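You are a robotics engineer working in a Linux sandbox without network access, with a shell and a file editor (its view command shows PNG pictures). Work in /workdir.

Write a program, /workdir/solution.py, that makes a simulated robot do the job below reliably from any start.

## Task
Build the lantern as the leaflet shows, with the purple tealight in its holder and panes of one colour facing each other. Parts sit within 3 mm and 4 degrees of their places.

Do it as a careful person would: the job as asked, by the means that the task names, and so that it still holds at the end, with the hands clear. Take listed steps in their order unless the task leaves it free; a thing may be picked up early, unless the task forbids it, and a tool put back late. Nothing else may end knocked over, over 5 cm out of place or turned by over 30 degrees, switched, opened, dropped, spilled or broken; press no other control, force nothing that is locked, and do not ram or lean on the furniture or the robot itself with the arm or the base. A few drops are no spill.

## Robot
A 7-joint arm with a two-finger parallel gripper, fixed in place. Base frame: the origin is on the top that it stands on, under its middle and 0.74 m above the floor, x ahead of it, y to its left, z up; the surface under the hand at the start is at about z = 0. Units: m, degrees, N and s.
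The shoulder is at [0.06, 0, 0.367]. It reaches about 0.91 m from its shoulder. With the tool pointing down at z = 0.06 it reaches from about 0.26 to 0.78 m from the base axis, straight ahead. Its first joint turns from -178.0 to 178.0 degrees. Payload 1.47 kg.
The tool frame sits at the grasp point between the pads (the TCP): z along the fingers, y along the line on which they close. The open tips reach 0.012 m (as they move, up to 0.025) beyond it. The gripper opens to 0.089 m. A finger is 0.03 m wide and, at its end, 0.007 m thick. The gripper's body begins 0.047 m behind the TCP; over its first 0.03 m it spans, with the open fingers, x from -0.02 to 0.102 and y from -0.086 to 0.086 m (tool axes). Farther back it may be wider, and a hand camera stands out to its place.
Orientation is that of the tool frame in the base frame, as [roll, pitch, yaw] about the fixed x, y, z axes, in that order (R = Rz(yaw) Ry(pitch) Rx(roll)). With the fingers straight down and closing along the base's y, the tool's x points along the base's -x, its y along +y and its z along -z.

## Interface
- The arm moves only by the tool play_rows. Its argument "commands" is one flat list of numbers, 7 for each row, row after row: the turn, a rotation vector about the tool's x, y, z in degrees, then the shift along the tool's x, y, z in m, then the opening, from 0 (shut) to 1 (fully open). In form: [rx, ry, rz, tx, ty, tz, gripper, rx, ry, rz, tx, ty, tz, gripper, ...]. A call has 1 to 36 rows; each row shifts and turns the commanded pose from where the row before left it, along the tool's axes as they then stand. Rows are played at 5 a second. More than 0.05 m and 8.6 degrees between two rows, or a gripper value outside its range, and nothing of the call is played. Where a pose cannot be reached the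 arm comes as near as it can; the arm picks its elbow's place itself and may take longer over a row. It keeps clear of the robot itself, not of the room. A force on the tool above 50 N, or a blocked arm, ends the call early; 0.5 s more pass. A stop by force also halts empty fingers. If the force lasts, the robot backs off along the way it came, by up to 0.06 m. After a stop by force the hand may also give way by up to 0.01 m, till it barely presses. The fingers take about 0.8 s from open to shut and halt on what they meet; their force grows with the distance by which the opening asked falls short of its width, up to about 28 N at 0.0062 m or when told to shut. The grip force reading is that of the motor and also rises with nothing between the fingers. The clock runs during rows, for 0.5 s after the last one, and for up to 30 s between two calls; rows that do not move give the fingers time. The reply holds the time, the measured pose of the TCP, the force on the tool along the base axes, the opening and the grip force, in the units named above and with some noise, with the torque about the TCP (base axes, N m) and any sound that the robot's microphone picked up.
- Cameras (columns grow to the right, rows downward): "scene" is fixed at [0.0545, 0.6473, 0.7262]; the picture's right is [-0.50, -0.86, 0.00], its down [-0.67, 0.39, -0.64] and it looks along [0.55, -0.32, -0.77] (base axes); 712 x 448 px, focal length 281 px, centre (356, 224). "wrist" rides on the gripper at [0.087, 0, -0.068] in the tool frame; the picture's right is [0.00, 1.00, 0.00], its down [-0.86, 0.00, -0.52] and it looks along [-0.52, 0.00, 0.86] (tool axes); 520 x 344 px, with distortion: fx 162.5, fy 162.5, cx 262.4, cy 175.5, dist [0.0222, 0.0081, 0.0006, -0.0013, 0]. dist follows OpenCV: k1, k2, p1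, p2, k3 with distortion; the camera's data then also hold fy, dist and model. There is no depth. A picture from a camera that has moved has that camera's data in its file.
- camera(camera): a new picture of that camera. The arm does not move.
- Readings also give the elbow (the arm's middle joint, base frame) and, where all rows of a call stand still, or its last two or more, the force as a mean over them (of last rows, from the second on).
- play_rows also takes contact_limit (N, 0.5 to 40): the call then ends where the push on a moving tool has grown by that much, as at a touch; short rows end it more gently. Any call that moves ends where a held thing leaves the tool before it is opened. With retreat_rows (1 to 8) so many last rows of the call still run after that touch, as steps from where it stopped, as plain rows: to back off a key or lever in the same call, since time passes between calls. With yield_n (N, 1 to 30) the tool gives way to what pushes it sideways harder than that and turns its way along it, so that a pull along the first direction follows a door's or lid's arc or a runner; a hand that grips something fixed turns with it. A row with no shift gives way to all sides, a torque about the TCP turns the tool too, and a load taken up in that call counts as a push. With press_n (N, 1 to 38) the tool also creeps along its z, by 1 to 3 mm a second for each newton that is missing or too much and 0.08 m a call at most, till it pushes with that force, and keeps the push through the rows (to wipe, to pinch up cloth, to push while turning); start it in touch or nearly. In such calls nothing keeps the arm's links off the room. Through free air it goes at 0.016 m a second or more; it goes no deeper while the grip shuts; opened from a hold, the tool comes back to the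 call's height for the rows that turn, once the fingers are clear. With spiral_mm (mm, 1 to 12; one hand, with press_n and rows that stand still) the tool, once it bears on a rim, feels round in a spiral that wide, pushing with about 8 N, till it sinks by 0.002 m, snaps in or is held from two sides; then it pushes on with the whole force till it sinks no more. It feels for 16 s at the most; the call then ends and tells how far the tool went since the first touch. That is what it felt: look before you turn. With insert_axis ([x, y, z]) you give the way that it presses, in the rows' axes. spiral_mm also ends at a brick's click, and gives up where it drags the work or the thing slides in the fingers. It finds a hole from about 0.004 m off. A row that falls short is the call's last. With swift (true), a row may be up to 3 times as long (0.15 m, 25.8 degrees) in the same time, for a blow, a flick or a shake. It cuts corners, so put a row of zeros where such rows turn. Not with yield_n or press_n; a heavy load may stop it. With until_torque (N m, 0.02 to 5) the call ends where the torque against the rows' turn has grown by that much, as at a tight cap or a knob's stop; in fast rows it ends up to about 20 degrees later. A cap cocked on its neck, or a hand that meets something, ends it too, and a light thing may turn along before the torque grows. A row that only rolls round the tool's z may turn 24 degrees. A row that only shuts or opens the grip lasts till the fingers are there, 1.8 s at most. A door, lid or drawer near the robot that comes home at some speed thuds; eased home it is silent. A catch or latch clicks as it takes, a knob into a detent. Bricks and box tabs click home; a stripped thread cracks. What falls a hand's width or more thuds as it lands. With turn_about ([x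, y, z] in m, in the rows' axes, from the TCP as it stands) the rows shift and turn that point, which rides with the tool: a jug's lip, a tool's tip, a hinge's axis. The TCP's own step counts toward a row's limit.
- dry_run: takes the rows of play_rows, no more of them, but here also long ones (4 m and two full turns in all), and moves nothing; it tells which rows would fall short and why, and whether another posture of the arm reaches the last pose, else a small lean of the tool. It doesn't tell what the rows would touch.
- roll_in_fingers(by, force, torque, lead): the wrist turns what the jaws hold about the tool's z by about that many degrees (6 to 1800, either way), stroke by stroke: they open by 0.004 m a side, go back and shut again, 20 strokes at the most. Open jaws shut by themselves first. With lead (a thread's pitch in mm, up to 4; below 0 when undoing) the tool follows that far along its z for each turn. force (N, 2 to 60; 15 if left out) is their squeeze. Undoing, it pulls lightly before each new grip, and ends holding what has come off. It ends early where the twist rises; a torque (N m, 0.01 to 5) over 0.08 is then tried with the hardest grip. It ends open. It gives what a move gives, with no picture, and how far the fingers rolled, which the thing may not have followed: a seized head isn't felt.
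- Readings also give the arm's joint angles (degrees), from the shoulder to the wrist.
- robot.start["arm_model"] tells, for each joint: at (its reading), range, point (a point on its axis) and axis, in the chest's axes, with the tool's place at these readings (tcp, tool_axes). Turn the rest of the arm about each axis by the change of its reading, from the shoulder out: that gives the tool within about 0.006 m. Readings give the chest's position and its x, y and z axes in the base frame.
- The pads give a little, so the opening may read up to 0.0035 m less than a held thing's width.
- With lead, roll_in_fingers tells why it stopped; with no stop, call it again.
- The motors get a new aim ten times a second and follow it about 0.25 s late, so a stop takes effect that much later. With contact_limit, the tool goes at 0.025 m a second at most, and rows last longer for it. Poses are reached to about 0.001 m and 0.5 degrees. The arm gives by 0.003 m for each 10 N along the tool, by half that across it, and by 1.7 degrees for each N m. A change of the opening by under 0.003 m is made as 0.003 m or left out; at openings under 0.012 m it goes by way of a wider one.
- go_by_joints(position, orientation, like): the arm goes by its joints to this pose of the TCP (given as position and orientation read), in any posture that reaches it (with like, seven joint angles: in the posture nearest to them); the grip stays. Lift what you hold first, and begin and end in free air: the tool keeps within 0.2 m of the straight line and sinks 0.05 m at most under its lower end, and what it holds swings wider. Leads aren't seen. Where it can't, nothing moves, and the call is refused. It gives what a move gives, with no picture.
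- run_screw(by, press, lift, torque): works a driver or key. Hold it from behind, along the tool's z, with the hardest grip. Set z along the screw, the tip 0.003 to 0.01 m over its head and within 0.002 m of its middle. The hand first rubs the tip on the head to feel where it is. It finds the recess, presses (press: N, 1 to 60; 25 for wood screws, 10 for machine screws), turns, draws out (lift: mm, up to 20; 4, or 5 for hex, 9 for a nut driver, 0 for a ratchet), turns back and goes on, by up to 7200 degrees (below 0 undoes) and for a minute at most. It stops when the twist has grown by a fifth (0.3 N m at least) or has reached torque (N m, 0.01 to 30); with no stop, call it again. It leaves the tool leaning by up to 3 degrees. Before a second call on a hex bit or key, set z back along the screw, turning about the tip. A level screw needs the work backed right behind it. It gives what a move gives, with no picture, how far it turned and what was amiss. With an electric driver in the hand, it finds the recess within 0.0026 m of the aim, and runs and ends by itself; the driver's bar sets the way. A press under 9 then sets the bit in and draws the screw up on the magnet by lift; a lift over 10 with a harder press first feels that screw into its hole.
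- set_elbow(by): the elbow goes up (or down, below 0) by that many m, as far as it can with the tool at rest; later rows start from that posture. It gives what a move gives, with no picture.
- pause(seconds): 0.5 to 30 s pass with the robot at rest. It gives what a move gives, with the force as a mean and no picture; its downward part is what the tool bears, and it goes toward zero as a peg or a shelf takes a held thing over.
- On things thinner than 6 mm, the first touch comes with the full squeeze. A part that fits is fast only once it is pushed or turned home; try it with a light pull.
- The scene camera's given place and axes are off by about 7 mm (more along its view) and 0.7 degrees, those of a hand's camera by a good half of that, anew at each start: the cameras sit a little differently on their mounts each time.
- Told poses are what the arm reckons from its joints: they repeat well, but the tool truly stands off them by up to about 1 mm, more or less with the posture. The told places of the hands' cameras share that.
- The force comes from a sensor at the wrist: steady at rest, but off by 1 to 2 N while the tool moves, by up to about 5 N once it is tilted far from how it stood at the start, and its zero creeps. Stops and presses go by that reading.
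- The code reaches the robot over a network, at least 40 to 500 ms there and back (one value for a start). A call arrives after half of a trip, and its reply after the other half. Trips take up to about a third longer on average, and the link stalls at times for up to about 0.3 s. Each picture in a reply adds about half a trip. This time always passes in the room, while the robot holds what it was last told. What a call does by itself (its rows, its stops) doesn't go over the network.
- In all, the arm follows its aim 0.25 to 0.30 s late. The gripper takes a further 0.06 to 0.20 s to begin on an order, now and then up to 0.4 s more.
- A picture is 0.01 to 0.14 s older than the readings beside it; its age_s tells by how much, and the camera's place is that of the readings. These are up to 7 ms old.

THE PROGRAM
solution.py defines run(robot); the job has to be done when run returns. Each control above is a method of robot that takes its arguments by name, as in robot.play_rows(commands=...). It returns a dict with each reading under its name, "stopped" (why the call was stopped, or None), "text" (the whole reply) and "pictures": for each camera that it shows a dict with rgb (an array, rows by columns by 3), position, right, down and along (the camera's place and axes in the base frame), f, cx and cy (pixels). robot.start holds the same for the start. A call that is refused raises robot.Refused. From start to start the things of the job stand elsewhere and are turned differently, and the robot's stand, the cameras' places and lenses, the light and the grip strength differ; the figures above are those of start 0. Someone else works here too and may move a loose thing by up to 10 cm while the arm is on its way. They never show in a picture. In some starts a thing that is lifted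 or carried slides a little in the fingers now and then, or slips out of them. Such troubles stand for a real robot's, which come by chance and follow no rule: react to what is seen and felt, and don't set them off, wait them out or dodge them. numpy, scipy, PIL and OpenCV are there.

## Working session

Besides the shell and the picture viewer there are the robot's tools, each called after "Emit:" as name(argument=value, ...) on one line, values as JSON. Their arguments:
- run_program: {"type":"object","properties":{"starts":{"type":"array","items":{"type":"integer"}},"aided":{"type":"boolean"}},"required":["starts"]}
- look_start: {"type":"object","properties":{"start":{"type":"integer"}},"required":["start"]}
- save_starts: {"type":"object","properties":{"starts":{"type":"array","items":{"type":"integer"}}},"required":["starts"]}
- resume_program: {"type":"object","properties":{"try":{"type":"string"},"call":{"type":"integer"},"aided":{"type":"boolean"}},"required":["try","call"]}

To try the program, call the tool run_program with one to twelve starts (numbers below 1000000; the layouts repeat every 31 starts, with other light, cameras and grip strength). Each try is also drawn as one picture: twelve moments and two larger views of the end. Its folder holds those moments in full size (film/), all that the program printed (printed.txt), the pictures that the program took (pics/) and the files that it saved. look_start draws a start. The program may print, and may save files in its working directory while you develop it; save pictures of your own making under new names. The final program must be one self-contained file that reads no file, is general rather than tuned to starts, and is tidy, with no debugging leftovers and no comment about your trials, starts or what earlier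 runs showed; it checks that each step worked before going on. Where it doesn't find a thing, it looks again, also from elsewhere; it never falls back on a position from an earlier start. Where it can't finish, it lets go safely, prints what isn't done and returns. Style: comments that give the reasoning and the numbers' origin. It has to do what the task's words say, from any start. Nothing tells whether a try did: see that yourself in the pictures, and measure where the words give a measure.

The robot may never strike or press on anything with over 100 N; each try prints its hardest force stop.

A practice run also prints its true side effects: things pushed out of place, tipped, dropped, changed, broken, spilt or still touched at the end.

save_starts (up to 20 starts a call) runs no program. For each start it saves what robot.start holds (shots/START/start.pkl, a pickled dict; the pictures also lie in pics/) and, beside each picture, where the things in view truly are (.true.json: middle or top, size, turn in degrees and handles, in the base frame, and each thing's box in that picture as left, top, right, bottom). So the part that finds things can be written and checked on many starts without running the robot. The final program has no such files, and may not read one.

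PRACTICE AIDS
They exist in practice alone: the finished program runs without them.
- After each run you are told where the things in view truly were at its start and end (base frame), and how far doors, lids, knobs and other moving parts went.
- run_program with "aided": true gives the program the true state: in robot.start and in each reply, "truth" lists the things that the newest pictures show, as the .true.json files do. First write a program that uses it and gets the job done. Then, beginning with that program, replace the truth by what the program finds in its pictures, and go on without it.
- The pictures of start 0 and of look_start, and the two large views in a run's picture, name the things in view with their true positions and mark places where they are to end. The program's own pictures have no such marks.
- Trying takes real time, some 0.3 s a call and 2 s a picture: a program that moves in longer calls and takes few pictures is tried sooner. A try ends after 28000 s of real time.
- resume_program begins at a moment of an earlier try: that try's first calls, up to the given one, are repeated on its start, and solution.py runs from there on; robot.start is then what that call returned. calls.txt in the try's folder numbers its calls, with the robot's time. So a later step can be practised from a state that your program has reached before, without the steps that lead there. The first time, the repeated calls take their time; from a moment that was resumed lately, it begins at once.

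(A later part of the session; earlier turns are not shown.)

```bash
cd /workdir; cat src/30_view.py src/50_find.py
```

```text
# --------------------------------------------------------------------------
# Pictures, and fitting a part's edges to them
# --------------------------------------------------------------------------

def camera_pose(picture):
    T = shift(*picture["position"])
    axes = np.column_stack([picture["right"], picture["down"], picture["along"]])
    T[:3, :3] = Rotation.from_matrix(axes).as_matrix()
    return T


class View:
    """A picture, where it was taken from, and the boxes of the hand that stood in it."""

    def __init__(self, picture, tool, gap, mount_error):
        self.rgb = picture["rgb"].astype(np.float32)
        self.told = camera_pose(picture)
        self.tool = tool
        self.hand = tool @ hand_boxes(gap)[:-1]
        self.mount_error = mount_error      # shared by all views of one camera
        self.focal = np.array([picture["f"], picture.get("fy", picture["f"])])
        self.centre = np.array([picture["cx"], picture["cy"]])
        self.distortion = np.array(picture.get("dist", np.zeros(5)), float)

    @property
    def pose(self):
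        return self.told @ nudge(self.mount_error)

    @property
    def eye(self):
        return self.pose[:3, 3]

    @property
    def pinhole(self):
        return np.vstack([np.c_[np.diag(self.focal), self.centre], (0, 0, 1)])

    def unhidden(self, boxes):
        """A picture without distortion that is 0 on the hand and on the boxes, and else 1."""
        rows, columns = self.rgb.shape[:2]
        pixels = lattice(np.arange(0.5, columns, 2), np.arange(0.5, rows, 2), 1.0)
        far = apply(self.pose, 2 * pixels @ inverse(self.pinhole).T)
        shown = ~hidden(self.eye, far, [*self.hand, *boxes]).reshape(-1, (rows + 1) // 2).T
        return cv2.resize(shown.astype(np.float32), (columns, rows))

    def moved(self, tool):
        """The same camera with the hand at another pose, to tell what it would see from there."""
        other, step = copy.copy(self), tool @ inverse(self.tool)
        other.tool, other.told, other.hand = tool, step @ self.told, step @ self.hand
        return other

    def project(self, points):
        T = self.pose
        local = (np.asarray(points) - T[:3, 3]) @ T[:3, :3]
        depth = np.maximum(local[..., 2], 1e-3)
        x, y = local[..., 0] / depth, local[..., 1] / depth
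        k1, k2, p1, p2, k3 = self.distortion
        r = np.minimum(x * x + y * y, 6.0)      # beyond the corners the lens model folds back
        radial = 1 + r * (k1 + r * (k2 + r * k3))
        bent = np.stack([x * radial + 2 * p1 * x * y + p2 * (r + 2 * x * x),
                         y * radial + 2 * p2 * x * y + p1 * (r + 2 * y * y)], -1)
        return bent * self.focal + self.centre

    def colours(self, points):
        pixels = self.project(points)
        return np.stack([ndimage.map_coordinates(self.rgb[..., c], [pixels[..., 1], pixels[..., 0]],
                                                 order=1) for c in range(3)], -1)

    def sees(self, points, boxes=()):
        """Which points are in the picture and behind neither the hand nor the boxes."""
        pixels = self.project(points)
        inside = ((pixels > 4) & (pixels < np.array(self.rgb.shape[1::-1]) - 5)).all(1)
        inside &= (points - self.eye) @ self.pose[:3, 2] > 0.01
        return inside & ~hidden(self.eye, points, [*self.hand, *boxes])


def box_edges(body, eye, spacing, keep=0.9):
    """Points on the edges of a box that show from `eye`: rows of [point, tangent, outward].

    `outward` points off the box along its outline, and is zero on a crease between two faces.
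    """
    local = apply(inverse(body), eye)
    half = np.linalg.norm(body[:3, :3], axis=0)
    axes = body[:3, :3] / half
    rows = []
    for along in range(3):
        i, j = (along + 1) % 3, (along + 2) % 3
        count = max(2, int(2 * keep * half[along] / spacing))
        spots = np.linspace(-1, 1, count + 1) * min(keep, 1 - MM / half[along])
        for si, sj in itertools.product((-1, 1), repeat=2):
            front_i, front_j = si * local[i] > 1, sj * local[j] > 1
            if not (front_i or front_j):
                continue
            points = np.zeros((count + 1, 3))
            points[:, along], points[:, i], points[:, j] = spots, si, sj
            outward = sj * axes[:, j] * (not front_j) + si * axes[:, i] * (not front_i)
            rows.append(np.c_[apply(body, points), np.tile([*axes[:, along], *outward], (count + 1, 1))])
    return np.vstack(rows)


def ring_edges(radius, z, eye=None, side=0, count=36, outward=1.0):
    """Points on a circle, all of it or its half toward (side 1) or away from (side -1) `eye`."""
    angle = np.linspace(0, 2 * np.pi, count, endpoint=False)
    radial = np.c_[np.cos(angle), np.sin(angle), 0 * angle]
    rows = np.c_[radius * radial + (0, 0, z), np.cross((0, 0, 1), radial), outward * radial]
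    return rows[side * (radial @ eye - radius) > 0.02] if side else rows


def find_edges(view, T, rows, tone, reach):
    """Looks across each model edge, `reach` pixels either way, for the edge in the picture.

    Returns the pixels found, the directions looked along, and a weight (0 where none is).
    `tone` is a mix of red, green and blue that is higher on the part than beside it.
    """
    world = apply(T, rows[:, :3])
    pixels = view.project(world)
    along, outward = (view.project(world + 1e-4 * rows[:, k:k + 3] @ T[:3, :3].T) - pixels
                      for k in (3, 6))
    normal = along[:, ::-1] * (1, -1) / (np.linalg.norm(along, axis=1, keepdims=True) + 1e-12)
    normal *= np.where((normal * outward).sum(1) < 0, -1, 1)[:, None]
    offsets = np.arange(-reach - 0.75, reach + 0.8, 0.25)
    grid = (pixels[:, None] + offsets[:, None] * normal[:, None]).astype(np.float32)
    profile = cv2.remap(view.rgb, grid[..., 0], grid[..., 1], cv2.INTER_CUBIC)
    drop, offsets = profile[:, :-4] - profile[:, 4:], offsets[2:-2]
    strength = np.linalg.norm(drop, axis=2)
    if tone is not None:
        outline = rows[:, 6:].any(1)
        strength[outline] = drop[outline] @ np.array(tone) / np.linalg.norm(tone)
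    before, middle, after = strength[:, :-2], strength[:, 1:-1], strength[:, 2:]
    # Grain gives steps of about 3 grey levels a pixel; a real edge has 5 or more.
    peaks = np.where((middle >= before) & (middle > after) & (middle > 5), middle, 0)
    best = np.argmax(np.sqrt(peaks) * np.exp(-0.5 * (offsets[1:-1] / reach) ** 2), 1)
    a, b, c, peak = (v[np.arange(len(rows)), best] for v in (before, middle, after, peaks))
    offset = offsets[1:-1][best] + 0.125 * np.clip((a - c) / np.minimum(a - 2 * b + c, -1e-6), -1, 1)
    return pixels + offset[:, None] * normal, normal, np.minimum(peak / 15, 1)


def solve_robustly(residuals, x, spread, scale):
    """A few Gauss-Newton steps with Cauchy weights, and a pull toward x = 0 by `spread`."""
    for _ in range(3):
        errors, weights = residuals(x)
        J = np.column_stack([(residuals(x + d)[0] - errors) * 100 for d in np.diag(spread) / 100])
        weights = weights / (1 + (errors / scale) ** 2)
        H = J.T @ (J * weights[:, None]) + np.eye(len(x))
        x = x - spread * np.linalg.solve(H, J.T @ (weights * errors) + x / spread)
    return x


def shown_edges(kind, T, view, screens):
    """The points on a part's edges that a view shows."""
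    rows = kind.edges(apply(inverse(T), view.eye))
    return rows[view.sees(apply(T, rows[:, :3]), screens)]


# How many pixels to look for an edge, round by round. A pixel is 1.2 mm in a close look.
TIGHT, NARROW, WIDE = (3, 2, 1.5), (5, 3, 2, 1.5), (10, 6, 4, 3, 2, 1.5, 1.5)


def fit(kind, guess, views, spread, screens=(), reaches=NARROW, pivot=None, mount_spread=None):
    """Fits a part's pose to its edges in the views; returns it and the share of edges found.

    `spread` tells how far the guess may be off along and about the axes of `pivot` (m and
    degrees; the part's middle if left out); `screens` are boxes that may hide it. With
    `mount_spread`, the error of the camera's told place is fitted too, and kept.
    """
    spread = np.r_[spread, mount_spread] if mount_spread else np.array(spread, float)
    pivot = guess @ shift(z=kind.middle) if pivot is None else pivot
    mount_error, on_pivot = views[0].mount_error, inverse(pivot) @ guess
    x = np.r_[np.zeros(6), mount_error][:len(spread)]

    def placed(x):
        if mount_spread:
            mount_error[:] = x[6:]
        return pivot @ nudge(x) @ on_pivot

    def residuals(x):
        T = placed(x)
        errors = [((view.project(apply(T, points)) - pixels) * normal).sum(1)
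                  for view, points, pixels, normal, _ in found]
        return np.concatenate(errors), np.concatenate([f[4] for f in found])

    for reach in reaches:
        T, found = placed(x), []
        for view in views:
            rows = shown_edges(kind, T, view, screens)
            if len(rows):
                found.append((view, rows[:, :3], *find_edges(view, T, rows, kind.tone, reach)))
        if sum(len(f[1]) for f in found) < 12:
            return guess, 0.0
        x = solve_robustly(residuals, x, spread, reach / 4)
    errors, weights = residuals(x)
    return placed(x), float(np.mean((np.abs(errors) < 0.7) & (weights > 0)))


# --------------------------------------------------------------------------
# Finding things by their colours
# --------------------------------------------------------------------------

TABLE_SIZE = 0.80, 1.20     # measured in the scene pictures


def tints(view):
    """log(red / green), log(blue / green) and log(green): light and shade change only the last."""
    red, green, blue = np.log(cv2.GaussianBlur(view.rgb, (0, 0), 0.7) + 6).transpose(2, 0, 1)
    return np.dstack([red - green, blue - green, green])


def tints_at(view, points):
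    return tints(view)[tuple(view.project(points).round().astype(int).T[::-1])]


def table_tint(samples):
    """The table's pale green is the least red of the bright colours under the hand."""
    bright = samples[samples[:, 2] > np.median(samples[:, 2])]
    return np.median(bright[bright[:, 0] <= np.percentile(bright[:, 0], 30)], 0)


def find_table(views, hand):
    """The table top's pose: x points away from the robot and y along the table."""
    cell, count = 0.01, 280
    ticks = (np.arange(count) - count / 2) * cell
    points = np.stack(np.meshgrid(ticks, ticks, [0.0]), -1).reshape(-1, 3)
    votes = np.zeros(len(points), np.float32)
    for view in views:
        seen = view.sees(points, PEDESTAL)
        samples = tints_at(view, points[seen])
        near = np.linalg.norm(points[seen, :2] - hand[:2, 3], axis=1) < 0.35
        off = np.abs(samples - table_tint(samples[near]))
        # Other colours count little against it, since things stand on the table too.
        votes[seen] += np.where((off < (0.05, 0.06, 0.7)).all(1), 1, -0.15)
    fits = []
    for angle in np.arange(-135, 45):
        M = cv2.getRotationMatrix2D((count / 2, count / 2), float(angle), 1)
        turned = cv2.warpAffine(votes.reshape(count, count), M, (count, count))
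        covered = cv2.blur(turned, tuple(round(side / cell) for side in TABLE_SIZE))
        _, score, _, middle = cv2.minMaxLoc(covered)
        fits.append((score, angle, *ticks[list(middle)] - cell / 2))
    _, angle, x, y = max(fits)
    return turn(z=angle) @ shift(x, y) @ turn(z=180 * (x < 0))


# The middle and the spread of each material's tints, less the table's in the same picture.
MATERIALS = {"table": ((0.00, 0.00, -0.1), (0.02, 0.02, 0.4)),
             "wall": ((0.10, -0.01, -0.9), (0.035, 0.035, 0.5)),
             "pine": ((0.21, -0.22, -0.15), (0.05, 0.05, 0.3)),
             "red": ((0.95, 0.00, -1.0), (0.15, 0.06, 0.4)),
             "paper": ((0.08, 0.00, 0.15), (0.03, 0.03, 0.25)),
             "slate": ((0.05, 0.07, -0.5), (0.02, 0.02, 0.3)),
             "brass": ((0.30, -0.85, -0.4), (0.11, 0.22, 0.5)),
             "purple": ((0.30, 0.36, -0.25), (0.08, 0.1, 0.3)),
             "walnut": ((0.36, -0.22, -0.95), (0.06, 0.08, 0.35)),
             "copper": ((0.54, -0.25, -0.9), (0.08, 0.08, 0.5)),
             "orange": ((0.43, -0.50, -0.55), (0.1, 0.13, 0.3)),
             "green": ((-0.12, -0.38, -0.55), (0.15, 0.09, 0.35))}
CELL = 0.004


def material_shares(view, table):
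    """For each material, a picture of how likely each pixel is to show it."""
    points = apply(table, lattice(np.arange(-0.39, 0.4, 0.02), np.arange(-0.59, 0.6, 0.02), 0.0))
    tint = tints(view) - table_tint(tints_at(view, points[view.sees(points, PEDESTAL)]))
    odds = np.array([np.exp(-0.5 * (((tint - middle) / spread) ** 2).sum(2))
                     for middle, spread in MATERIALS.values()], np.float32)
    return dict(zip(MATERIALS, odds / (odds.sum(0) + 0.003)))


def template(kind):
    """Points in a part, weighted up, and points in a shell round it, weighted down."""
    ends = corners(kind.boxes)
    margin = 0.012 if np.ptp(ends[:, 0]) > 0.2 else 0.006
    room = 2 * margin * np.array([1, 1, len(kind.levels) > 1])      # none above, if its level is known
    low, high = ends.min(0) - room, ends.max(0) + room
    points = np.random.default_rng(0).uniform(low, high, (5000, 3))
    gap = outside(points, kind.boxes)
    inner, outer = points[gap < -MM][:60], points[(gap > margin) & (gap < 2 * margin)][:80]
    weights = np.r_[np.full(len(inner), 1 / len(inner)), np.full(len(outer), -1 / len(outer))]
    return np.vstack([inner, outer]), weights


def pane_step(pane, views, screens):
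    """How much of a pane's tint lies just under its top edge and not just over it: 0 to about 1.

    In the lantern the posts hide a pane's sides, and other panes show through it.
    """
    tint, jumps = np.array(MATERIALS[pane.kind.material][0][:2]), []
    for view in views:
        eye = apply(inverse(pane.pose), view.eye) - (0, 0, pane.kind.height)
        square_on = abs(eye[1]) / np.linalg.norm(eye[1:])
        if square_on > 0.25:
            off = 0.003 + 0.002 / square_on     # clear of the edge's thickness and of the blur
            under, above = (apply(pane.pose, lattice(np.linspace(-0.032, 0.032, 17), 0.0, z))
                            for z in (pane.kind.height - off, pane.kind.height + off))
            seen = view.sees(under, screens) & view.sees(above, screens)
            jumps += list((tints_at(view, under[seen]) - tints_at(view, above[seen]))[:, :2] @ tint)
    return np.median(jumps) / (tint @ tint) if jumps else 0.0


class Volume:
    """The space over the table: for each cell, the share of views that show a material there."""

    def __init__(self, views, table, materials, screens):
        self.views, self.screens = views, screens
        self.corner = table @ shift(-TABLE_SIZE[0] / 2, -TABLE_SIZE[1] / 2)
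        size = [round(side / CELL) for side in (*TABLE_SIZE, 0.28)]
        sums = np.zeros((*size[::-1], len(materials) + 1), np.float32)
        for view in views:
            shares, shown = material_shares(view, table), view.unhidden(screens)
            picture = np.dstack([shares[material] for material in materials] + [shown])
            picture = cv2.undistort(picture, view.pinhole, view.distortion) * shown[..., None]
            for level, layer in enumerate(sums):
                plane = inverse(view.pose) @ self.corner @ shift(z=level * CELL)
                M = view.pinhole @ plane[:3, [0, 1, 3]] * (CELL, CELL, 1)
                layer += cv2.warpPerspective(picture, M, size[:2],
                                             flags=cv2.INTER_LINEAR | cv2.WARP_INVERSE_MAP)
        # The extra view in the divisor makes a cell count for less where few views see it.
        self.shares = {m: sums[..., i] / (sums[..., -1] + 1) for i, m in enumerate(materials)}

    def candidates(self, kind, tilt):
        """Parts at this tilt with much of their colour inside and little round them, best first."""
        points, weights = template(kind)
        rows, columns = self.shares[kind.material].shape[1:]
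        pad = 70        # cells; more than the leaflet's half diagonal
        padded = np.pad(self.shares[kind.material], pad, mode="edge")
        stances = [shift(z=level) @ kind.resting(tilt, yaw)
                   for yaw, level in itertools.product(kind.yaws, kind.levels)]
        scores = np.zeros((len(stances), rows, columns), np.float32)
        for stance, score in zip(stances, scores):
            cells = np.round(apply(stance, points) / CELL).astype(int) + pad
            for weight, (x, y, z) in zip(weights, cells):
                cv2.scaleAdd(padded[z, y:y + rows, x:x + columns], weight, score, score)
        best = scores.max(0)
        apart = max(7, int(np.ptp(corners(kind.boxes), axis=0)[:2].min() / CELL))
        peaks = np.argwhere((best == ndimage.maximum_filter(best, apart)) & (best > 0.05))
        for y, x in sorted(map(tuple, peaks), key=lambda peak: -best[peak]):
            stance = stances[scores[:, y, x].argmax()]
            yield best[y, x], Part(kind, self.corner @ shift(x * CELL, y * CELL) @ stance)

    def sharpen(self, part, screens):
        """Fits a candidate to its edges and returns the share found.

        Colour tells least about the height, and about which side of a board is the longer one.
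        """
        kind, fits = part.kind, []
        reaches = (20, 12, 8, 5, 3) if kind in (LEAFLET, BOARD) else NARROW
        for z, angle in itertools.product((0, -0.011, 0.011) if len(kind.levels) > 1 else (0,),
                                          (0, 90) if kind is BOARD else (0,)):
            guess = Part(kind, shift(z=z) @ part.pose @ turn(z=angle))
            if corners(guess.boxes)[:, 2].min() > -0.006:
                hiding = screens + (guess.footing if kind is not LEAFLET else [])
                fits.append(fit(kind, guess.pose, self.views, kind.spread, hiding, reaches))
        part.pose, share = max(fits, key=by_share)
        return share

    def find(self, kind, count, known=(), odds=lambda part: 1.0):
        """Up to `count` parts of a kind that don't run into the known ones or each other."""
        points, weights = template(kind)

        def free(part, others):
            # The base and the holder have hollows for other parts to sit in.
            taken = [b for other in others if other.kind not in (BASE, HOLDER) for b in other.boxes]
            core = apply(part.pose, points[weights > 0])
            return not taken or np.mean(outside(core, taken) < 0.003) < 0.35

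        rated, found = [], []
        for tilt in kind.tilts if count else ():
            rough = (pair for pair in self.candidates(kind, tilt) if free(pair[1], known))
            for score, part in itertools.islice(rough, count + 4):
                rating = score * self.sharpen(part, [*self.screens, *opaque(known)])
                part.rating = rating  # DEV
                if rating > 0.035:      # parts in plain view rate 0.12 or more
                    rated.append((-rating * odds(part), part))
        for _, part in sorted(rated, key=by_cost):
            if len(found) < count and free(part, [*known, *found]):
                found.append(part)
        return found

    def bareness(self):
        """A 48 mm grid on the table top, and how far each point is inside (or below 0 outside) its bare parts."""
        bare = np.pad(self.shares["table"][0] > 0.4, 1)
        depth = (ndimage.distance_transform_edt(bare) - ndimage.distance_transform_edt(~bare))[1::12, 1::12]
        rows, columns = np.indices(depth.shape).reshape(2, -1)
        return apply(self.corner, np.c_[columns, rows, 0 * rows] * 12 * CELL), depth.ravel() * CELL
```

```bash
cd /workdir; cat src/60_cell.py src/65_lookout.py
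```

```text
# --------------------------------------------------------------------------
# Moving and looking among the things on the table
# --------------------------------------------------------------------------

TABLE = box((-2, 2), (-2, 2), (-0.1, 0))
# In the table's frame: the wall behind it, a shelf 0.72 m up, and the racks at both its ends.
ROOM = np.array([box((0.38, 0.6), (-0.8, 0.8), (0, 1)), box((0.05, 0.6), (-0.8, 0.8), (0.71, 1)),
                 box((-0.6, 0.6), (0.62, 0.8), (0, 1)), box((-0.6, 0.6), (-0.8, -0.62), (0, 1))])
# Room for things that have not been found: as tall as the leaflet at first, then as a full tray.
TALL, LOW = (box((-2, 2), (-2, 2), (-0.1, z)) for z in (0.28, 0.07))
HEAP = box((-0.034, 0.034), (-0.034, 0.034), (0, 0.055))     # a piece of the tray, or of what else lies about
FINGERS = [0, 1, 4, 5]      # the fingers' ends among the hand's boxes
HOVER = 0.045               # this far over a grip, the fingertips are 15 mm clear of any part


def hover(T, height=HOVER):
    """The tool's pose drawn upward, square to the jaws so that they pass the part's sides."""
    up = (0, 0, 1) - T[2, 1] * T[:3, 1]
    return shift(*height * up / np.linalg.norm(up)) @ T


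class Cell:
    """The robot, and what it knows of the things round it."""

    def __init__(self, robot):
        self.robot, self.arm = robot, Arm(robot)
        self.kinematics = self.arm.kinematics
        self.mount_error = np.zeros(6)
        pictures = robot.start["pictures"]
        self.first_view = View(pictures["wrist"], self.arm.pose, FULL_GAP, self.mount_error)
        scene = View(pictures["scene"], self.arm.pose, FULL_GAP, np.zeros(6))
        self.table = find_table([scene, self.first_view], self.arm.pose)
        self.clutter, self.racks, self.heaps = TALL, [], []
        self.fixed, self.loose, self.built = [], [], []     # the first built part is the base
        self.held = self.grip = None

    def parts(self, *but):
        return [part for part in self.fixed + self.loose + self.built if part not in but]

    def obstacles(self, *but):
        return np.array([*PEDESTAL, TABLE, *self.table @ ROOM, *self.racks,
                         *(b for part in self.parts(*but) for b in part.boxes)])

    def screens(self, *but):
        """The boxes that may hide a part."""
        in_hand = list(self.arm.pose @ carried(self.held.kind, self.grip)) if self.held else []
        return [*PEDESTAL, *self.racks, *opaque(self.parts(*but)), *in_hand]

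    def outline(self):
        """The boxes that ride with the tool."""
        in_hand = carried(self.held.kind, self.grip) if self.held else []
        return np.array([*hand_boxes(self.arm.gap), *in_hand])

    def elbow_room(self, joints, obstacles):
        """Whether the forearm is clear of all but the pedestal, which the robot minds itself."""
        return (joints is not None
                and clearance(self.kinematics.forearm(joints), obstacles[len(PEDESTAL):]) > 0.01)

    def strain(self, T, grip, obstacles):
        """How awkward it is to grip or let go at a pose; infinite where hand or arm can't."""
        hand = hand_boxes(grip.opening)
        hands = np.array([T @ hand_boxes(grip.width), T @ hand, hover(T, 0.02) @ hand, hover(T) @ hand])
        fingers = clearance(hands[:, FINGERS], obstacles)
        if fingers < -0.0002:
            return np.inf
        # Only the fingers may go down among the heaps, and feel their way there.
        body = clearance(np.delete(hands[1:], FINGERS, 1), [*obstacles, *self.heaps])
        if body < 0.004:
            return np.inf
        joints = self.kinematics.solve(T)
        if not self.elbow_room(joints, obstacles) or self.kinematics.solve(hover(T), joints) is None:
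            return np.inf
        # About one point each: 5 mm less room for a finger, 10 mm for the body, a wrist rolled
        # by 130 degrees, and an elbow 10 degrees nearer to straight or 4 degrees to its stop.
        return (max(0.0, 0.01 - fingers) * 200 + (0.03 - body) * 100 + (joints[6] / 130) ** 2
                + max(0.0, 70 - joints[3]) / 10 + max(0.0, joints[3] - 174) / 4)

    def eased(self, T, height):
        """T raised to a height, and drawn into the easy middle of the arm's reach."""
        outward = (T[:3, 3] - self.kinematics.shoulder) * (1, 1, 0)
        radius = np.linalg.norm(outward)
        ease = outward * (np.clip(radius, 0.32, 0.58) / radius - 1)
        return shift(*ease[:2], max(0.0, height - T[2, 3])) @ T

    def climbs(self, T, height):
        """Ways from T up to a height: straight, toward easier reach, or first out from under something."""
        top = self.eased(T, height)
        rise = shift(z=(top - T)[2, 3])
        yield [T, rise @ T]
        for share in (0.0, 0.4, 0.7):
            yield [T, between(T, rise @ T, share), top]
        for length, angle in itertools.product((0.04, 0.08), range(0, 360, 45)):
            aside = shift(*length * unit(angle)) @ T
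            yield [T, aside, rise @ aside]

    def find_way(self, start, goal, outline, obstacles):
        """The lowest clear way to the goal: up in lines, across by the joints, down in lines."""
        kinematics = self.kinematics

        def climb(T, height):
            # A tight end is allowed, as long as the way does not make it tighter.
            margin = min(0.012, clearance(T @ outline, obstacles) - 0.002)
            for way in self.climbs(T, height):
                poses = [P for A, B in zip(way, way[1:]) for P in steps(A, B, 0.012)]
                if (all(clearance(P @ outline, obstacles) > margin for P in poses)
                        and all(self.elbow_room(kinematics.solve(P), obstacles) for P in poses[::-5])):
                    return way
            return None

        def clear(joints):
            boxes = kinematics.forward(joints)[0] @ outline
            return (clearance(boxes, [*obstacles, self.clutter]) > 0.02
                    and self.elbow_room(joints, obstacles))

        for height in np.arange(0.12, 0.41, 0.035):
            up = climb(start, height)
            down = up and climb(goal, height)
            if down:
                ends = kinematics.solve(up[-1]), kinematics.solve(down[-1])
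                if all(map(clear, np.linspace(*ends, int(np.ptp(ends, axis=0).max() / 1.5) + 2))):
                    return up[1:], ends, down[::-1]
        return None

    def travel(self, goal, **guard):
        """Goes to the goal, the last stretch under the guard; False if there is no clear way."""
        way = self.find_way(self.arm.aim, goal, self.outline(), self.obstacles())
        if way is None:
            return False
        up, joints, down = way
        self.move(*up)
        # The robot goes the faster the longer the hop, so a load is carried in short ones.
        self.check(self.arm.swing(down[0], *joints, hop_size=12 if self.held else 45))
        self.move(*down[1:], **guard)
        return True

    def move(self, *poses, **guard):
        for T in poses:
            if not np.allclose(T, self.arm.aim):
                self.check(self.arm.line(T, **guard))

    def check(self, stopped):
        if stopped:
            raise Trouble(f"the arm stopped on its way ({stopped})")

    def picture(self):
        picture = self.robot.camera(camera="wrist")["pictures"]["wrist"]
        return View(picture, self.arm.pose, self.arm.gap, self.mount_error)

    def picture_from(self, T):
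        """A picture past the open fingers, or None if there is no clear way to that pose."""
        if not self.travel(T):
            return None
        if self.arm.opening < 1:
            self.arm.grip(FULL_GAP)
        return self.picture()

    def look_at(self, part, side):
        """Takes a picture of a part from about `side` degrees round from straight beyond it.

        Near 45 degrees from above, a round part's outline tells the most about its lean.
        """
        azimuth = self.kinematics.azimuth(part.middle)
        camera = (inverse(self.first_view.tool) @ self.first_view.told)[:3, 3]
        obstacles, options = [*self.obstacles(), self.clutter], []
        screens = self.screens(part) if part.kind is not LANTERN else opaque(self.fixed + self.loose)
        for far, slant, aside, twist, outward in itertools.product(
                (0.17, 0.21, 0.26, 0.32), (45, 30), (0, 25, -25), (0, 45, -45), (0, 25)):
            toward = unit(azimuth + side + aside)
            eye = part.middle + far * (np.sin(np.radians(slant)) * toward
                                       + (0, 0, np.cos(np.radians(slant))))
            T = turn(*-outward * unit(azimuth + 90)) @ hand_down(azimuth + side + aside + twist)
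            T[:3, 3] = eye - T[:3, :3] @ camera
            if clearance(T @ hand_boxes(FULL_GAP), obstacles) > 0.022:
                points = apply(part.pose, part.kind.edges(apply(inverse(part.pose), eye))[::3, :3])
                unseen = 1 - self.first_view.moved(T).sees(points, screens).mean()
                cost = 12 * far - slant / 20 + abs(aside) / 30 + abs(twist) / 90 + outward / 30
                options.append((cost + 6 * unseen, T))
        reachable = (T for _, T in sorted(options, key=by_cost) if self.kinematics.solve(T) is not None)
        return next(filter(None, map(self.picture_from, itertools.islice(reachable, 12))), None)

    def look_round(self, part, sides):
        if wrap(bearing(self.arm.aim[:3, 0]) - self.kinematics.azimuth(self.arm.aim[:3, 3])) > 0:
            sides = sides[::-1]         # begin on the side that the camera is on
        views = [view for view in (self.look_at(part, side) for side in sides) if view]
        if not views:
            raise Trouble(f"there is no room to look at the {part.kind.name}")
        return views

    def look_over_table(self, stagger):
        """Pictures of the whole table top, from an outer and an inner ring above it."""
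        ahead, views = bearing(self.table[:3, 0]), []
        outer = [(angle, 0.56, 0, 3) for angle in (-15, 17, 49, 81)]
        inner = [(angle, 0.38, 155, 8) for angle in (75, 45, 15, -15)]
        for angle, farthest, twist, pitch in outer + inner:
            azimuth = ahead + angle + stagger
            for radius in np.arange(farthest, 0.3, -0.03):
                place = self.kinematics.shoulder * (1, 1, 0) + radius * unit(azimuth) + (0, 0, 0.35)
                T = shift(*place) @ hand_down(azimuth + twist, pitch)
                if clearance(T @ hand_boxes(FULL_GAP), self.table @ ROOM) > 0.025:
                    view = self.picture_from(T)
                    if view:
                        views.append(view)
                        break
        if len(views) < 4:
            raise Trouble("there is no room to look over the table")
        return views


class Lookout(Cell):
    """Keeps what is known of the parts true to what the hand's camera shows."""

    def __init__(self, robot):
        super().__init__(robot)
        self.places = leaflet_places()
        self.unsure = []        # the open places that a part may have got into
        self.doubted = []       # finds that a closer look has not borne out
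        self.spots = []         # free spots on the table
        self.stuck = 0          # setbacks since a part last went in

    @property
    def base(self):
        return self.built[0]

    def built_in(self, kind):
        return [part for part in self.built if part.kind is kind]

    def open_places(self, kind=None):
        filled = [part.place for part in self.built]
        return [place for place in self.places if place not in filled and kind in (None, place.kind)]

    def survey(self, stagger):
        """Finds everything on the table, and sees what is built in."""
        self.clutter = TALL
        views = self.look_over_table(stagger)
        volume = Volume(views, self.table, ("slate", "paper", "pine", "table"), PEDESTAL)
        self.locate_base(volume)
        leaflet = volume.find(LEAFLET, 1)
        if not leaflet:
            raise Trouble("the leaflet was not found")
        self.fixed = leaflet + volume.find(BOARD, 2)
        grid, bareness = volume.bareness()
        note("found fixed", *[f"{p.rating:.2f}/{err(p)}" for p in self.fixed])
        materials = list({place.kind.material for place in self.places})
        volume = Volume(views, self.table, materials, [*PEDESTAL, *opaque(leaflet)])
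        self.find_loose(volume, leaflet)
        self.clutter, before = LOW, list(self.built)
        if len(self.built) == 1 and self.calibrate(self.look_round(self.base, (-135, -45, 45, 135))) < 0.5:
            raise Trouble("the base is not where it was seen")
        if len(self.built) > 1 or self.unsure:
            self.check_lantern(2 * stagger)
        if self.built != before:
            self.find_loose(volume, leaflet)
        strange = outside(grid, [b for part in self.parts() for b in part.boxes + part.footing]) > 0.03
        self.spots = grid[bareness > 0.07]
        self.heaps = [shift(*point) @ HEAP for point in grid[strange & (bareness < -0.01)]]
        # A part that stays hidden may come into view as others go, so it holds up only its own step.
        for place in self.open_places()[:None if self.stuck < 2 else 1]:
            if sum(part.kind is place.kind for part in self.loose) < len(self.open_places(place.kind)):
                raise Trouble(f"one {place.kind.name} was not found")

    def find_loose(self, volume, leaflet):
        self.loose = []
        for kind in HOLDER, TEALIGHT, CAP, FRAME, ORANGE, GREEN, POST:      # the least mistakable first
            known = leaflet + self.built + self.loose
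            for part in volume.find(kind, len(self.open_places(kind)), known, self.odds):
                part.pose = next(iter(self.racked_poses(part)), part.pose)
                note("found", kind.name, part.rating, err(part))
                self.loose.append(part)
        # A rack stays when its part is taken, and runs on from one post to the next.
        racks = [b for part in self.loose for b in part.footing]
        posts = [b for part in self.loose if part.kind is POST for b in part.footing]
        racks += [shift(*(B - A)[:3, 3] / 2) @ A
                  for A, B in itertools.combinations(posts, 2) if distance(A, B) < 0.06]
        racks += [old for old in self.racks if all(distance(old, new) > 0.01 for new in racks)]
        self.racks = [b for b in racks if any(clearance(b, board.boxes) < 0 for board in self.fixed[1:])]

    def odds(self, part):
        """A thing can lean or lie in many more ways than stand, so such poses fit more often by chance."""
        tilt = min(lean(part.pose), 180 - lean(part.pose))
        doubts = sum(np.linalg.norm(part.middle - other.middle) < 0.015
                     for other in self.doubted if other.kind is part.kind)
        likely = 2.0 if self.racked_poses(part) else np.interp(tilt, (8, 20, 70, 85), (1, 0.6, 0.6, 1))
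        return likely * 0.5 ** doubts

    def racked_poses(self, part):
        """What stands on a board or on the base is in a slot: square to it, and at a known height."""
        poses = []
        for pose, under in itertools.product(part.poses, self.fixed[1:] + [self.base]):
            x, y = part.middle[:2]
            if part.kind.racked and lean(pose) < 8 and outside([(x, y, 0.006)], under.boxes) < 0.005:
                spin = wrap(bearing((inverse(under.pose) @ pose)[:3, 0]), 90)
                poses.append(shift(x, y, part.kind.racked) @ turn(z=bearing(pose[:3, 0]) - spin))
        return poses

    def usual_poses(self, part):
        """How such a part mostly rests near its pose, and how far it may be off from that."""
        kind, pose = part.kind, part.pose
        if kind.alike is ALL_ROUND and lean(pose) < 12:         # flat on the table or a board
            return [(shift(*part.middle[:2], z), (0.003, 0.003, 0.0002, 0.2, 0.2, 1))
                    for z in (0, BOARD.height) if abs(pose[2, 3] - z) < 0.005]
        if kind is POST and 20 < lean(pose) < 160:              # on one of its faces
            return [(pose @ turn(z=wrap(bearing(pose[2]), 90)), (0.003, 0.003, 0.005, 3, 3, 0.3))]
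        return [(racked, (0.003, 0.003, 0.0001, 1.5, 1.5, 0.2)) for racked in self.racked_poses(part)]

    def locate_base(self, volume):
        found = volume.find(BASE, 1)
        note("found base", *[f"{p.rating:.2f}/{err(p)}" for p in found])
        if len(self.built) > 1:
            # With a lantern on it little of its colour shows, so its old place is tried as well.
            spins = [bearing((inverse(self.base.pose) @ part.pose)[:3, 0]) for part in found]
            guesses = [part.pose @ turn(z=wrap(spin, 90) - spin) for part, spin in zip(found, spins)]
            self.refit_built(self.base, volume.views, guesses)
        elif found:
            self.built = found
            self.calibrate(volume.views)
        else:
            raise Trouble("the base was not found")

    def calibrate(self, views):
        """Fits the base and the error of the camera's told place together.

        The base lies flat on the table, so views from all round leave no doubt about either.
        The error's spread is that of the camera's mount, from the robot's description.
        """
        self.base.pose, share = fit(BASE, self.base.pose, views, BASE.spread, self.screens(self.base),
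                                    WIDE, mount_spread=(0.003, 0.003, 0.007, 0.4, 0.4, 0.4))
        note("calibrated", self.mount_error[:3] * 1000, self.mount_error[3:], share, err(self.base))
        return share

    def refit_built(self, part, views, guesses=(), least=0.0):
        """Moves the lantern to where one of its flat parts is seen, if enough of that shows.

        In its right place half of its edges are found or more; by chance, up to a third.
        A move by less than `least` is put down to the measurement.
        """
        screens = self.screens(part)
        views = [view for view in views if (view.eye - part.middle)[2] > 0.07]
        if sum(len(shown_edges(part.kind, part.pose, view, screens)) for view in views) < 25:
            return
        pose, share = max((fit(part.kind, guess, views, BASE.spread, screens, reaches)
                           for guess in (part.pose, *guesses) for reaches in (NARROW, WIDE)), key=by_share)
        note("  lantern moved", (pose - part.pose)[:3, 3] * 1000, rotvec(pose @ inverse(part.pose))[2], share, err(Part(part.kind, pose)))
        if share < 0.35:
            raise Trouble("the lantern is not where it was")
        step = pose @ inverse(part.pose)
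        if share > 0.55 and np.abs(corners(step @ part.boxes) - corners(part.boxes)).max() > least:
            for built in self.built:
                built.pose = step @ built.pose

    def sits(self, part, views, screens):
        """Fits a part within the play of its place, and tells whether it is seen there."""
        kind = part.kind
        part.pose = seat = self.base.pose @ part.place.pose
        if isinstance(kind, Pane):
            note("  sits", kind.name, pane_step(part, views, screens), err(part))
            return pane_step(part, views, screens) > 0.2       # an empty place reads under 0.1
        # A post can lean by 3 degrees in its socket, which is too far for one fit to follow.
        tilts = [2.2 * unit(angle) for angle in range(0, 360, 45) if kind is POST]
        fits = []
        for tilt in [np.zeros(3), *tilts]:
            pivot = seat @ shift(z=0.008) @ turn(*tilt)
            pose, share = fit(kind, pivot @ shift(z=-0.008), views, kind.play, screens, TIGHT, pivot)
            fits.append((pose, share - 0.06 * tilt.any()))
        part.pose, share = max(fits, key=by_share)
        note("  sits", kind.name, share, apply(inverse(seat) @ part.pose, (0, 0, kind.height)) * 1000, err(part))
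        if kind is POST:
            pose, clear = face_grooves(part.pose, views, screens)
            note("    grooves", clear, np.allclose(pose, part.pose))
            if clear > 0.12 and not np.allclose(pose, part.pose):
                return False
        return share > 0.42

    def check_lantern(self, stagger=0):
        """Measures where the lantern stands and how its posts lean, and sees what has gone in."""
        room = Part(LANTERN if self.built_in(TEALIGHT) else BASE, self.base.pose)
        views = self.look_round(room, (stagger - 120, stagger, stagger + 120))
        self.refit_built(self.base, views)
        for place in list(self.unsure):
            part = Part(place.kind, self.base.pose @ place.pose, place)
            itself = [other for other in self.loose
                      if other.kind is part.kind and np.linalg.norm(other.middle - part.middle) < 0.02]
            if self.sits(part, views, self.screens(*itself)):
                self.loose = [other for other in self.loose if other not in itself]
                self.built.append(part)
                self.unsure.remove(place)
                self.stuck = 0
        for post in self.built_in(POST):
            # Once panes are in, they hold the posts and hide their grooves and many of their edges.
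            if not self.sits(post, views, self.screens(post)) and self.built[-1].kind is POST:
                self.built.remove(post)
                self.loose.append(post)
                self.unsure.append(post.place)

    def inspect(self, part):
        """Measures a loose part's pose from close by."""
        kind = part.kind
        views = self.look_round(part, (-120, 0, 120) if kind.alike is ALL_ROUND else (-60, 0, 60))
        self.measure(part, views)
        if kind is not POST:
            return
        for side in (None, 180, 120, -120):
            if side is not None:
                views += filter(None, [self.look_at(part, side)])
            part.pose, clear = face_grooves(part.pose, views, self.screens(part))
            note("  grooves", clear, err(part))
            if clear > 0.07:
                return
        raise Trouble("a post's grooves could not be made out")

    def measure(self, part, views):
        """Fits a part from several guesses, since an edge may be taken for its neighbour."""
        kind, screens = part.kind, self.screens(part)
        spread = (0.005, 0.005, 0.005, 5, 5, 5)
        guesses = [shift(z=z) @ part.pose for z in (0, -0.006, 0.006)]
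        if kind.alike is ALL_ROUND:     # these often rest on a board's edge, tilted by up to 25 degrees
            guesses += [part.pose @ kind.tilted(*18 * unit(a)[:2]) for a in range(0, 360, 60)]
            spread = (0.005, 0.005, 0.005, 20, 20, 1)
        elif kind.flip is not None:
            guesses += [part.pose @ shift(z=z) for z in (-0.012, 0.012)]
        if kind is POST:                # its outline changes little as it turns about its length
            guesses += [part.pose @ turn(z=angle) for angle in (22, 45, 67)]
        pose, share = max((fit(kind, guess, views, spread, screens, reaches)
                           for guess in guesses for reaches in (NARROW, WIDE)), key=by_share)
        note("measured", kind.name, share, err(Part(kind, pose)), len(views))
        usual = [fit(kind, guess, views, play, screens, reaches) for reaches in (NARROW, WIDE)
                 for guess, play in self.usual_poses(part) + self.usual_poses(Part(kind, pose))]
        if usual: note("  usual", max(usual, key=by_share)[1], err(Part(kind, max(usual, key=by_share)[0])))
        # A fit that is free in every way finds up to a tenth more edges by chance.
        pose, share = max([(pose, share - 0.12), *usual], key=by_share)
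        if share < 0.37:
            self.doubted.append(part)
            raise Trouble(f"the {kind.name} is not where it was seen")
        part.pose = pose
        part.level()

    def measure_held_frame(self, view):
        """The frame turns and shifts by some degrees and mm as a finger shuts on its round hole."""
        tool, fits = view.tool, []
        jaws = shift(*tool[:3, 3]) @ turn(z=bearing(tool[:3, 1]) - 90)
        in_jaws = inverse(jaws) @ tool @ inverse(self.grip.pose)
        # So near the camera a pixel is 0.5 mm, and the grain of the wood shows as edges too.
        for along, angle, reaches in itertools.product((0, -0.005, 0.005), (0, -3, 3), (WIDE, (20, 12, *WIDE))):
            pivot = jaws @ shift(along) @ turn(z=angle)
            fits.append(fit(FRAME, pivot @ in_jaws, [view], (0.004, 0.001, 0.002, 1, 2, 3), (), reaches, pivot))
        pose, share = max(fits, key=by_share)
        note("  held frame", (pose - tool @ inverse(self.grip.pose))[:3, 3] * 1000, rotvec(pose @ self.grip.pose @ inverse(tool)), share, err(Part(FRAME, pose)))
        if share > 0.5:
            self.grip = self.grip._replace(pose=inverse(pose) @ tool)

    def expect(self, part):
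        """Makes sure, with the hand over it, that nobody has moved a part since it was measured."""
        kind, view, screens = part.kind, self.picture(), self.screens(part)
        if len(shown_edges(kind, part.pose, view, screens)) > 25:
            pose, share = fit(kind, part.pose, [view], (0.002, 0.002, 0.002, 2, 2, 2), screens)
            note("  expect", (Part(kind, pose).middle - part.middle) * 1000, share)
            if share < 0.3 or np.linalg.norm(Part(kind, pose).middle - part.middle) > 0.005:
                raise Trouble(f"the {kind.name} has been moved")
```

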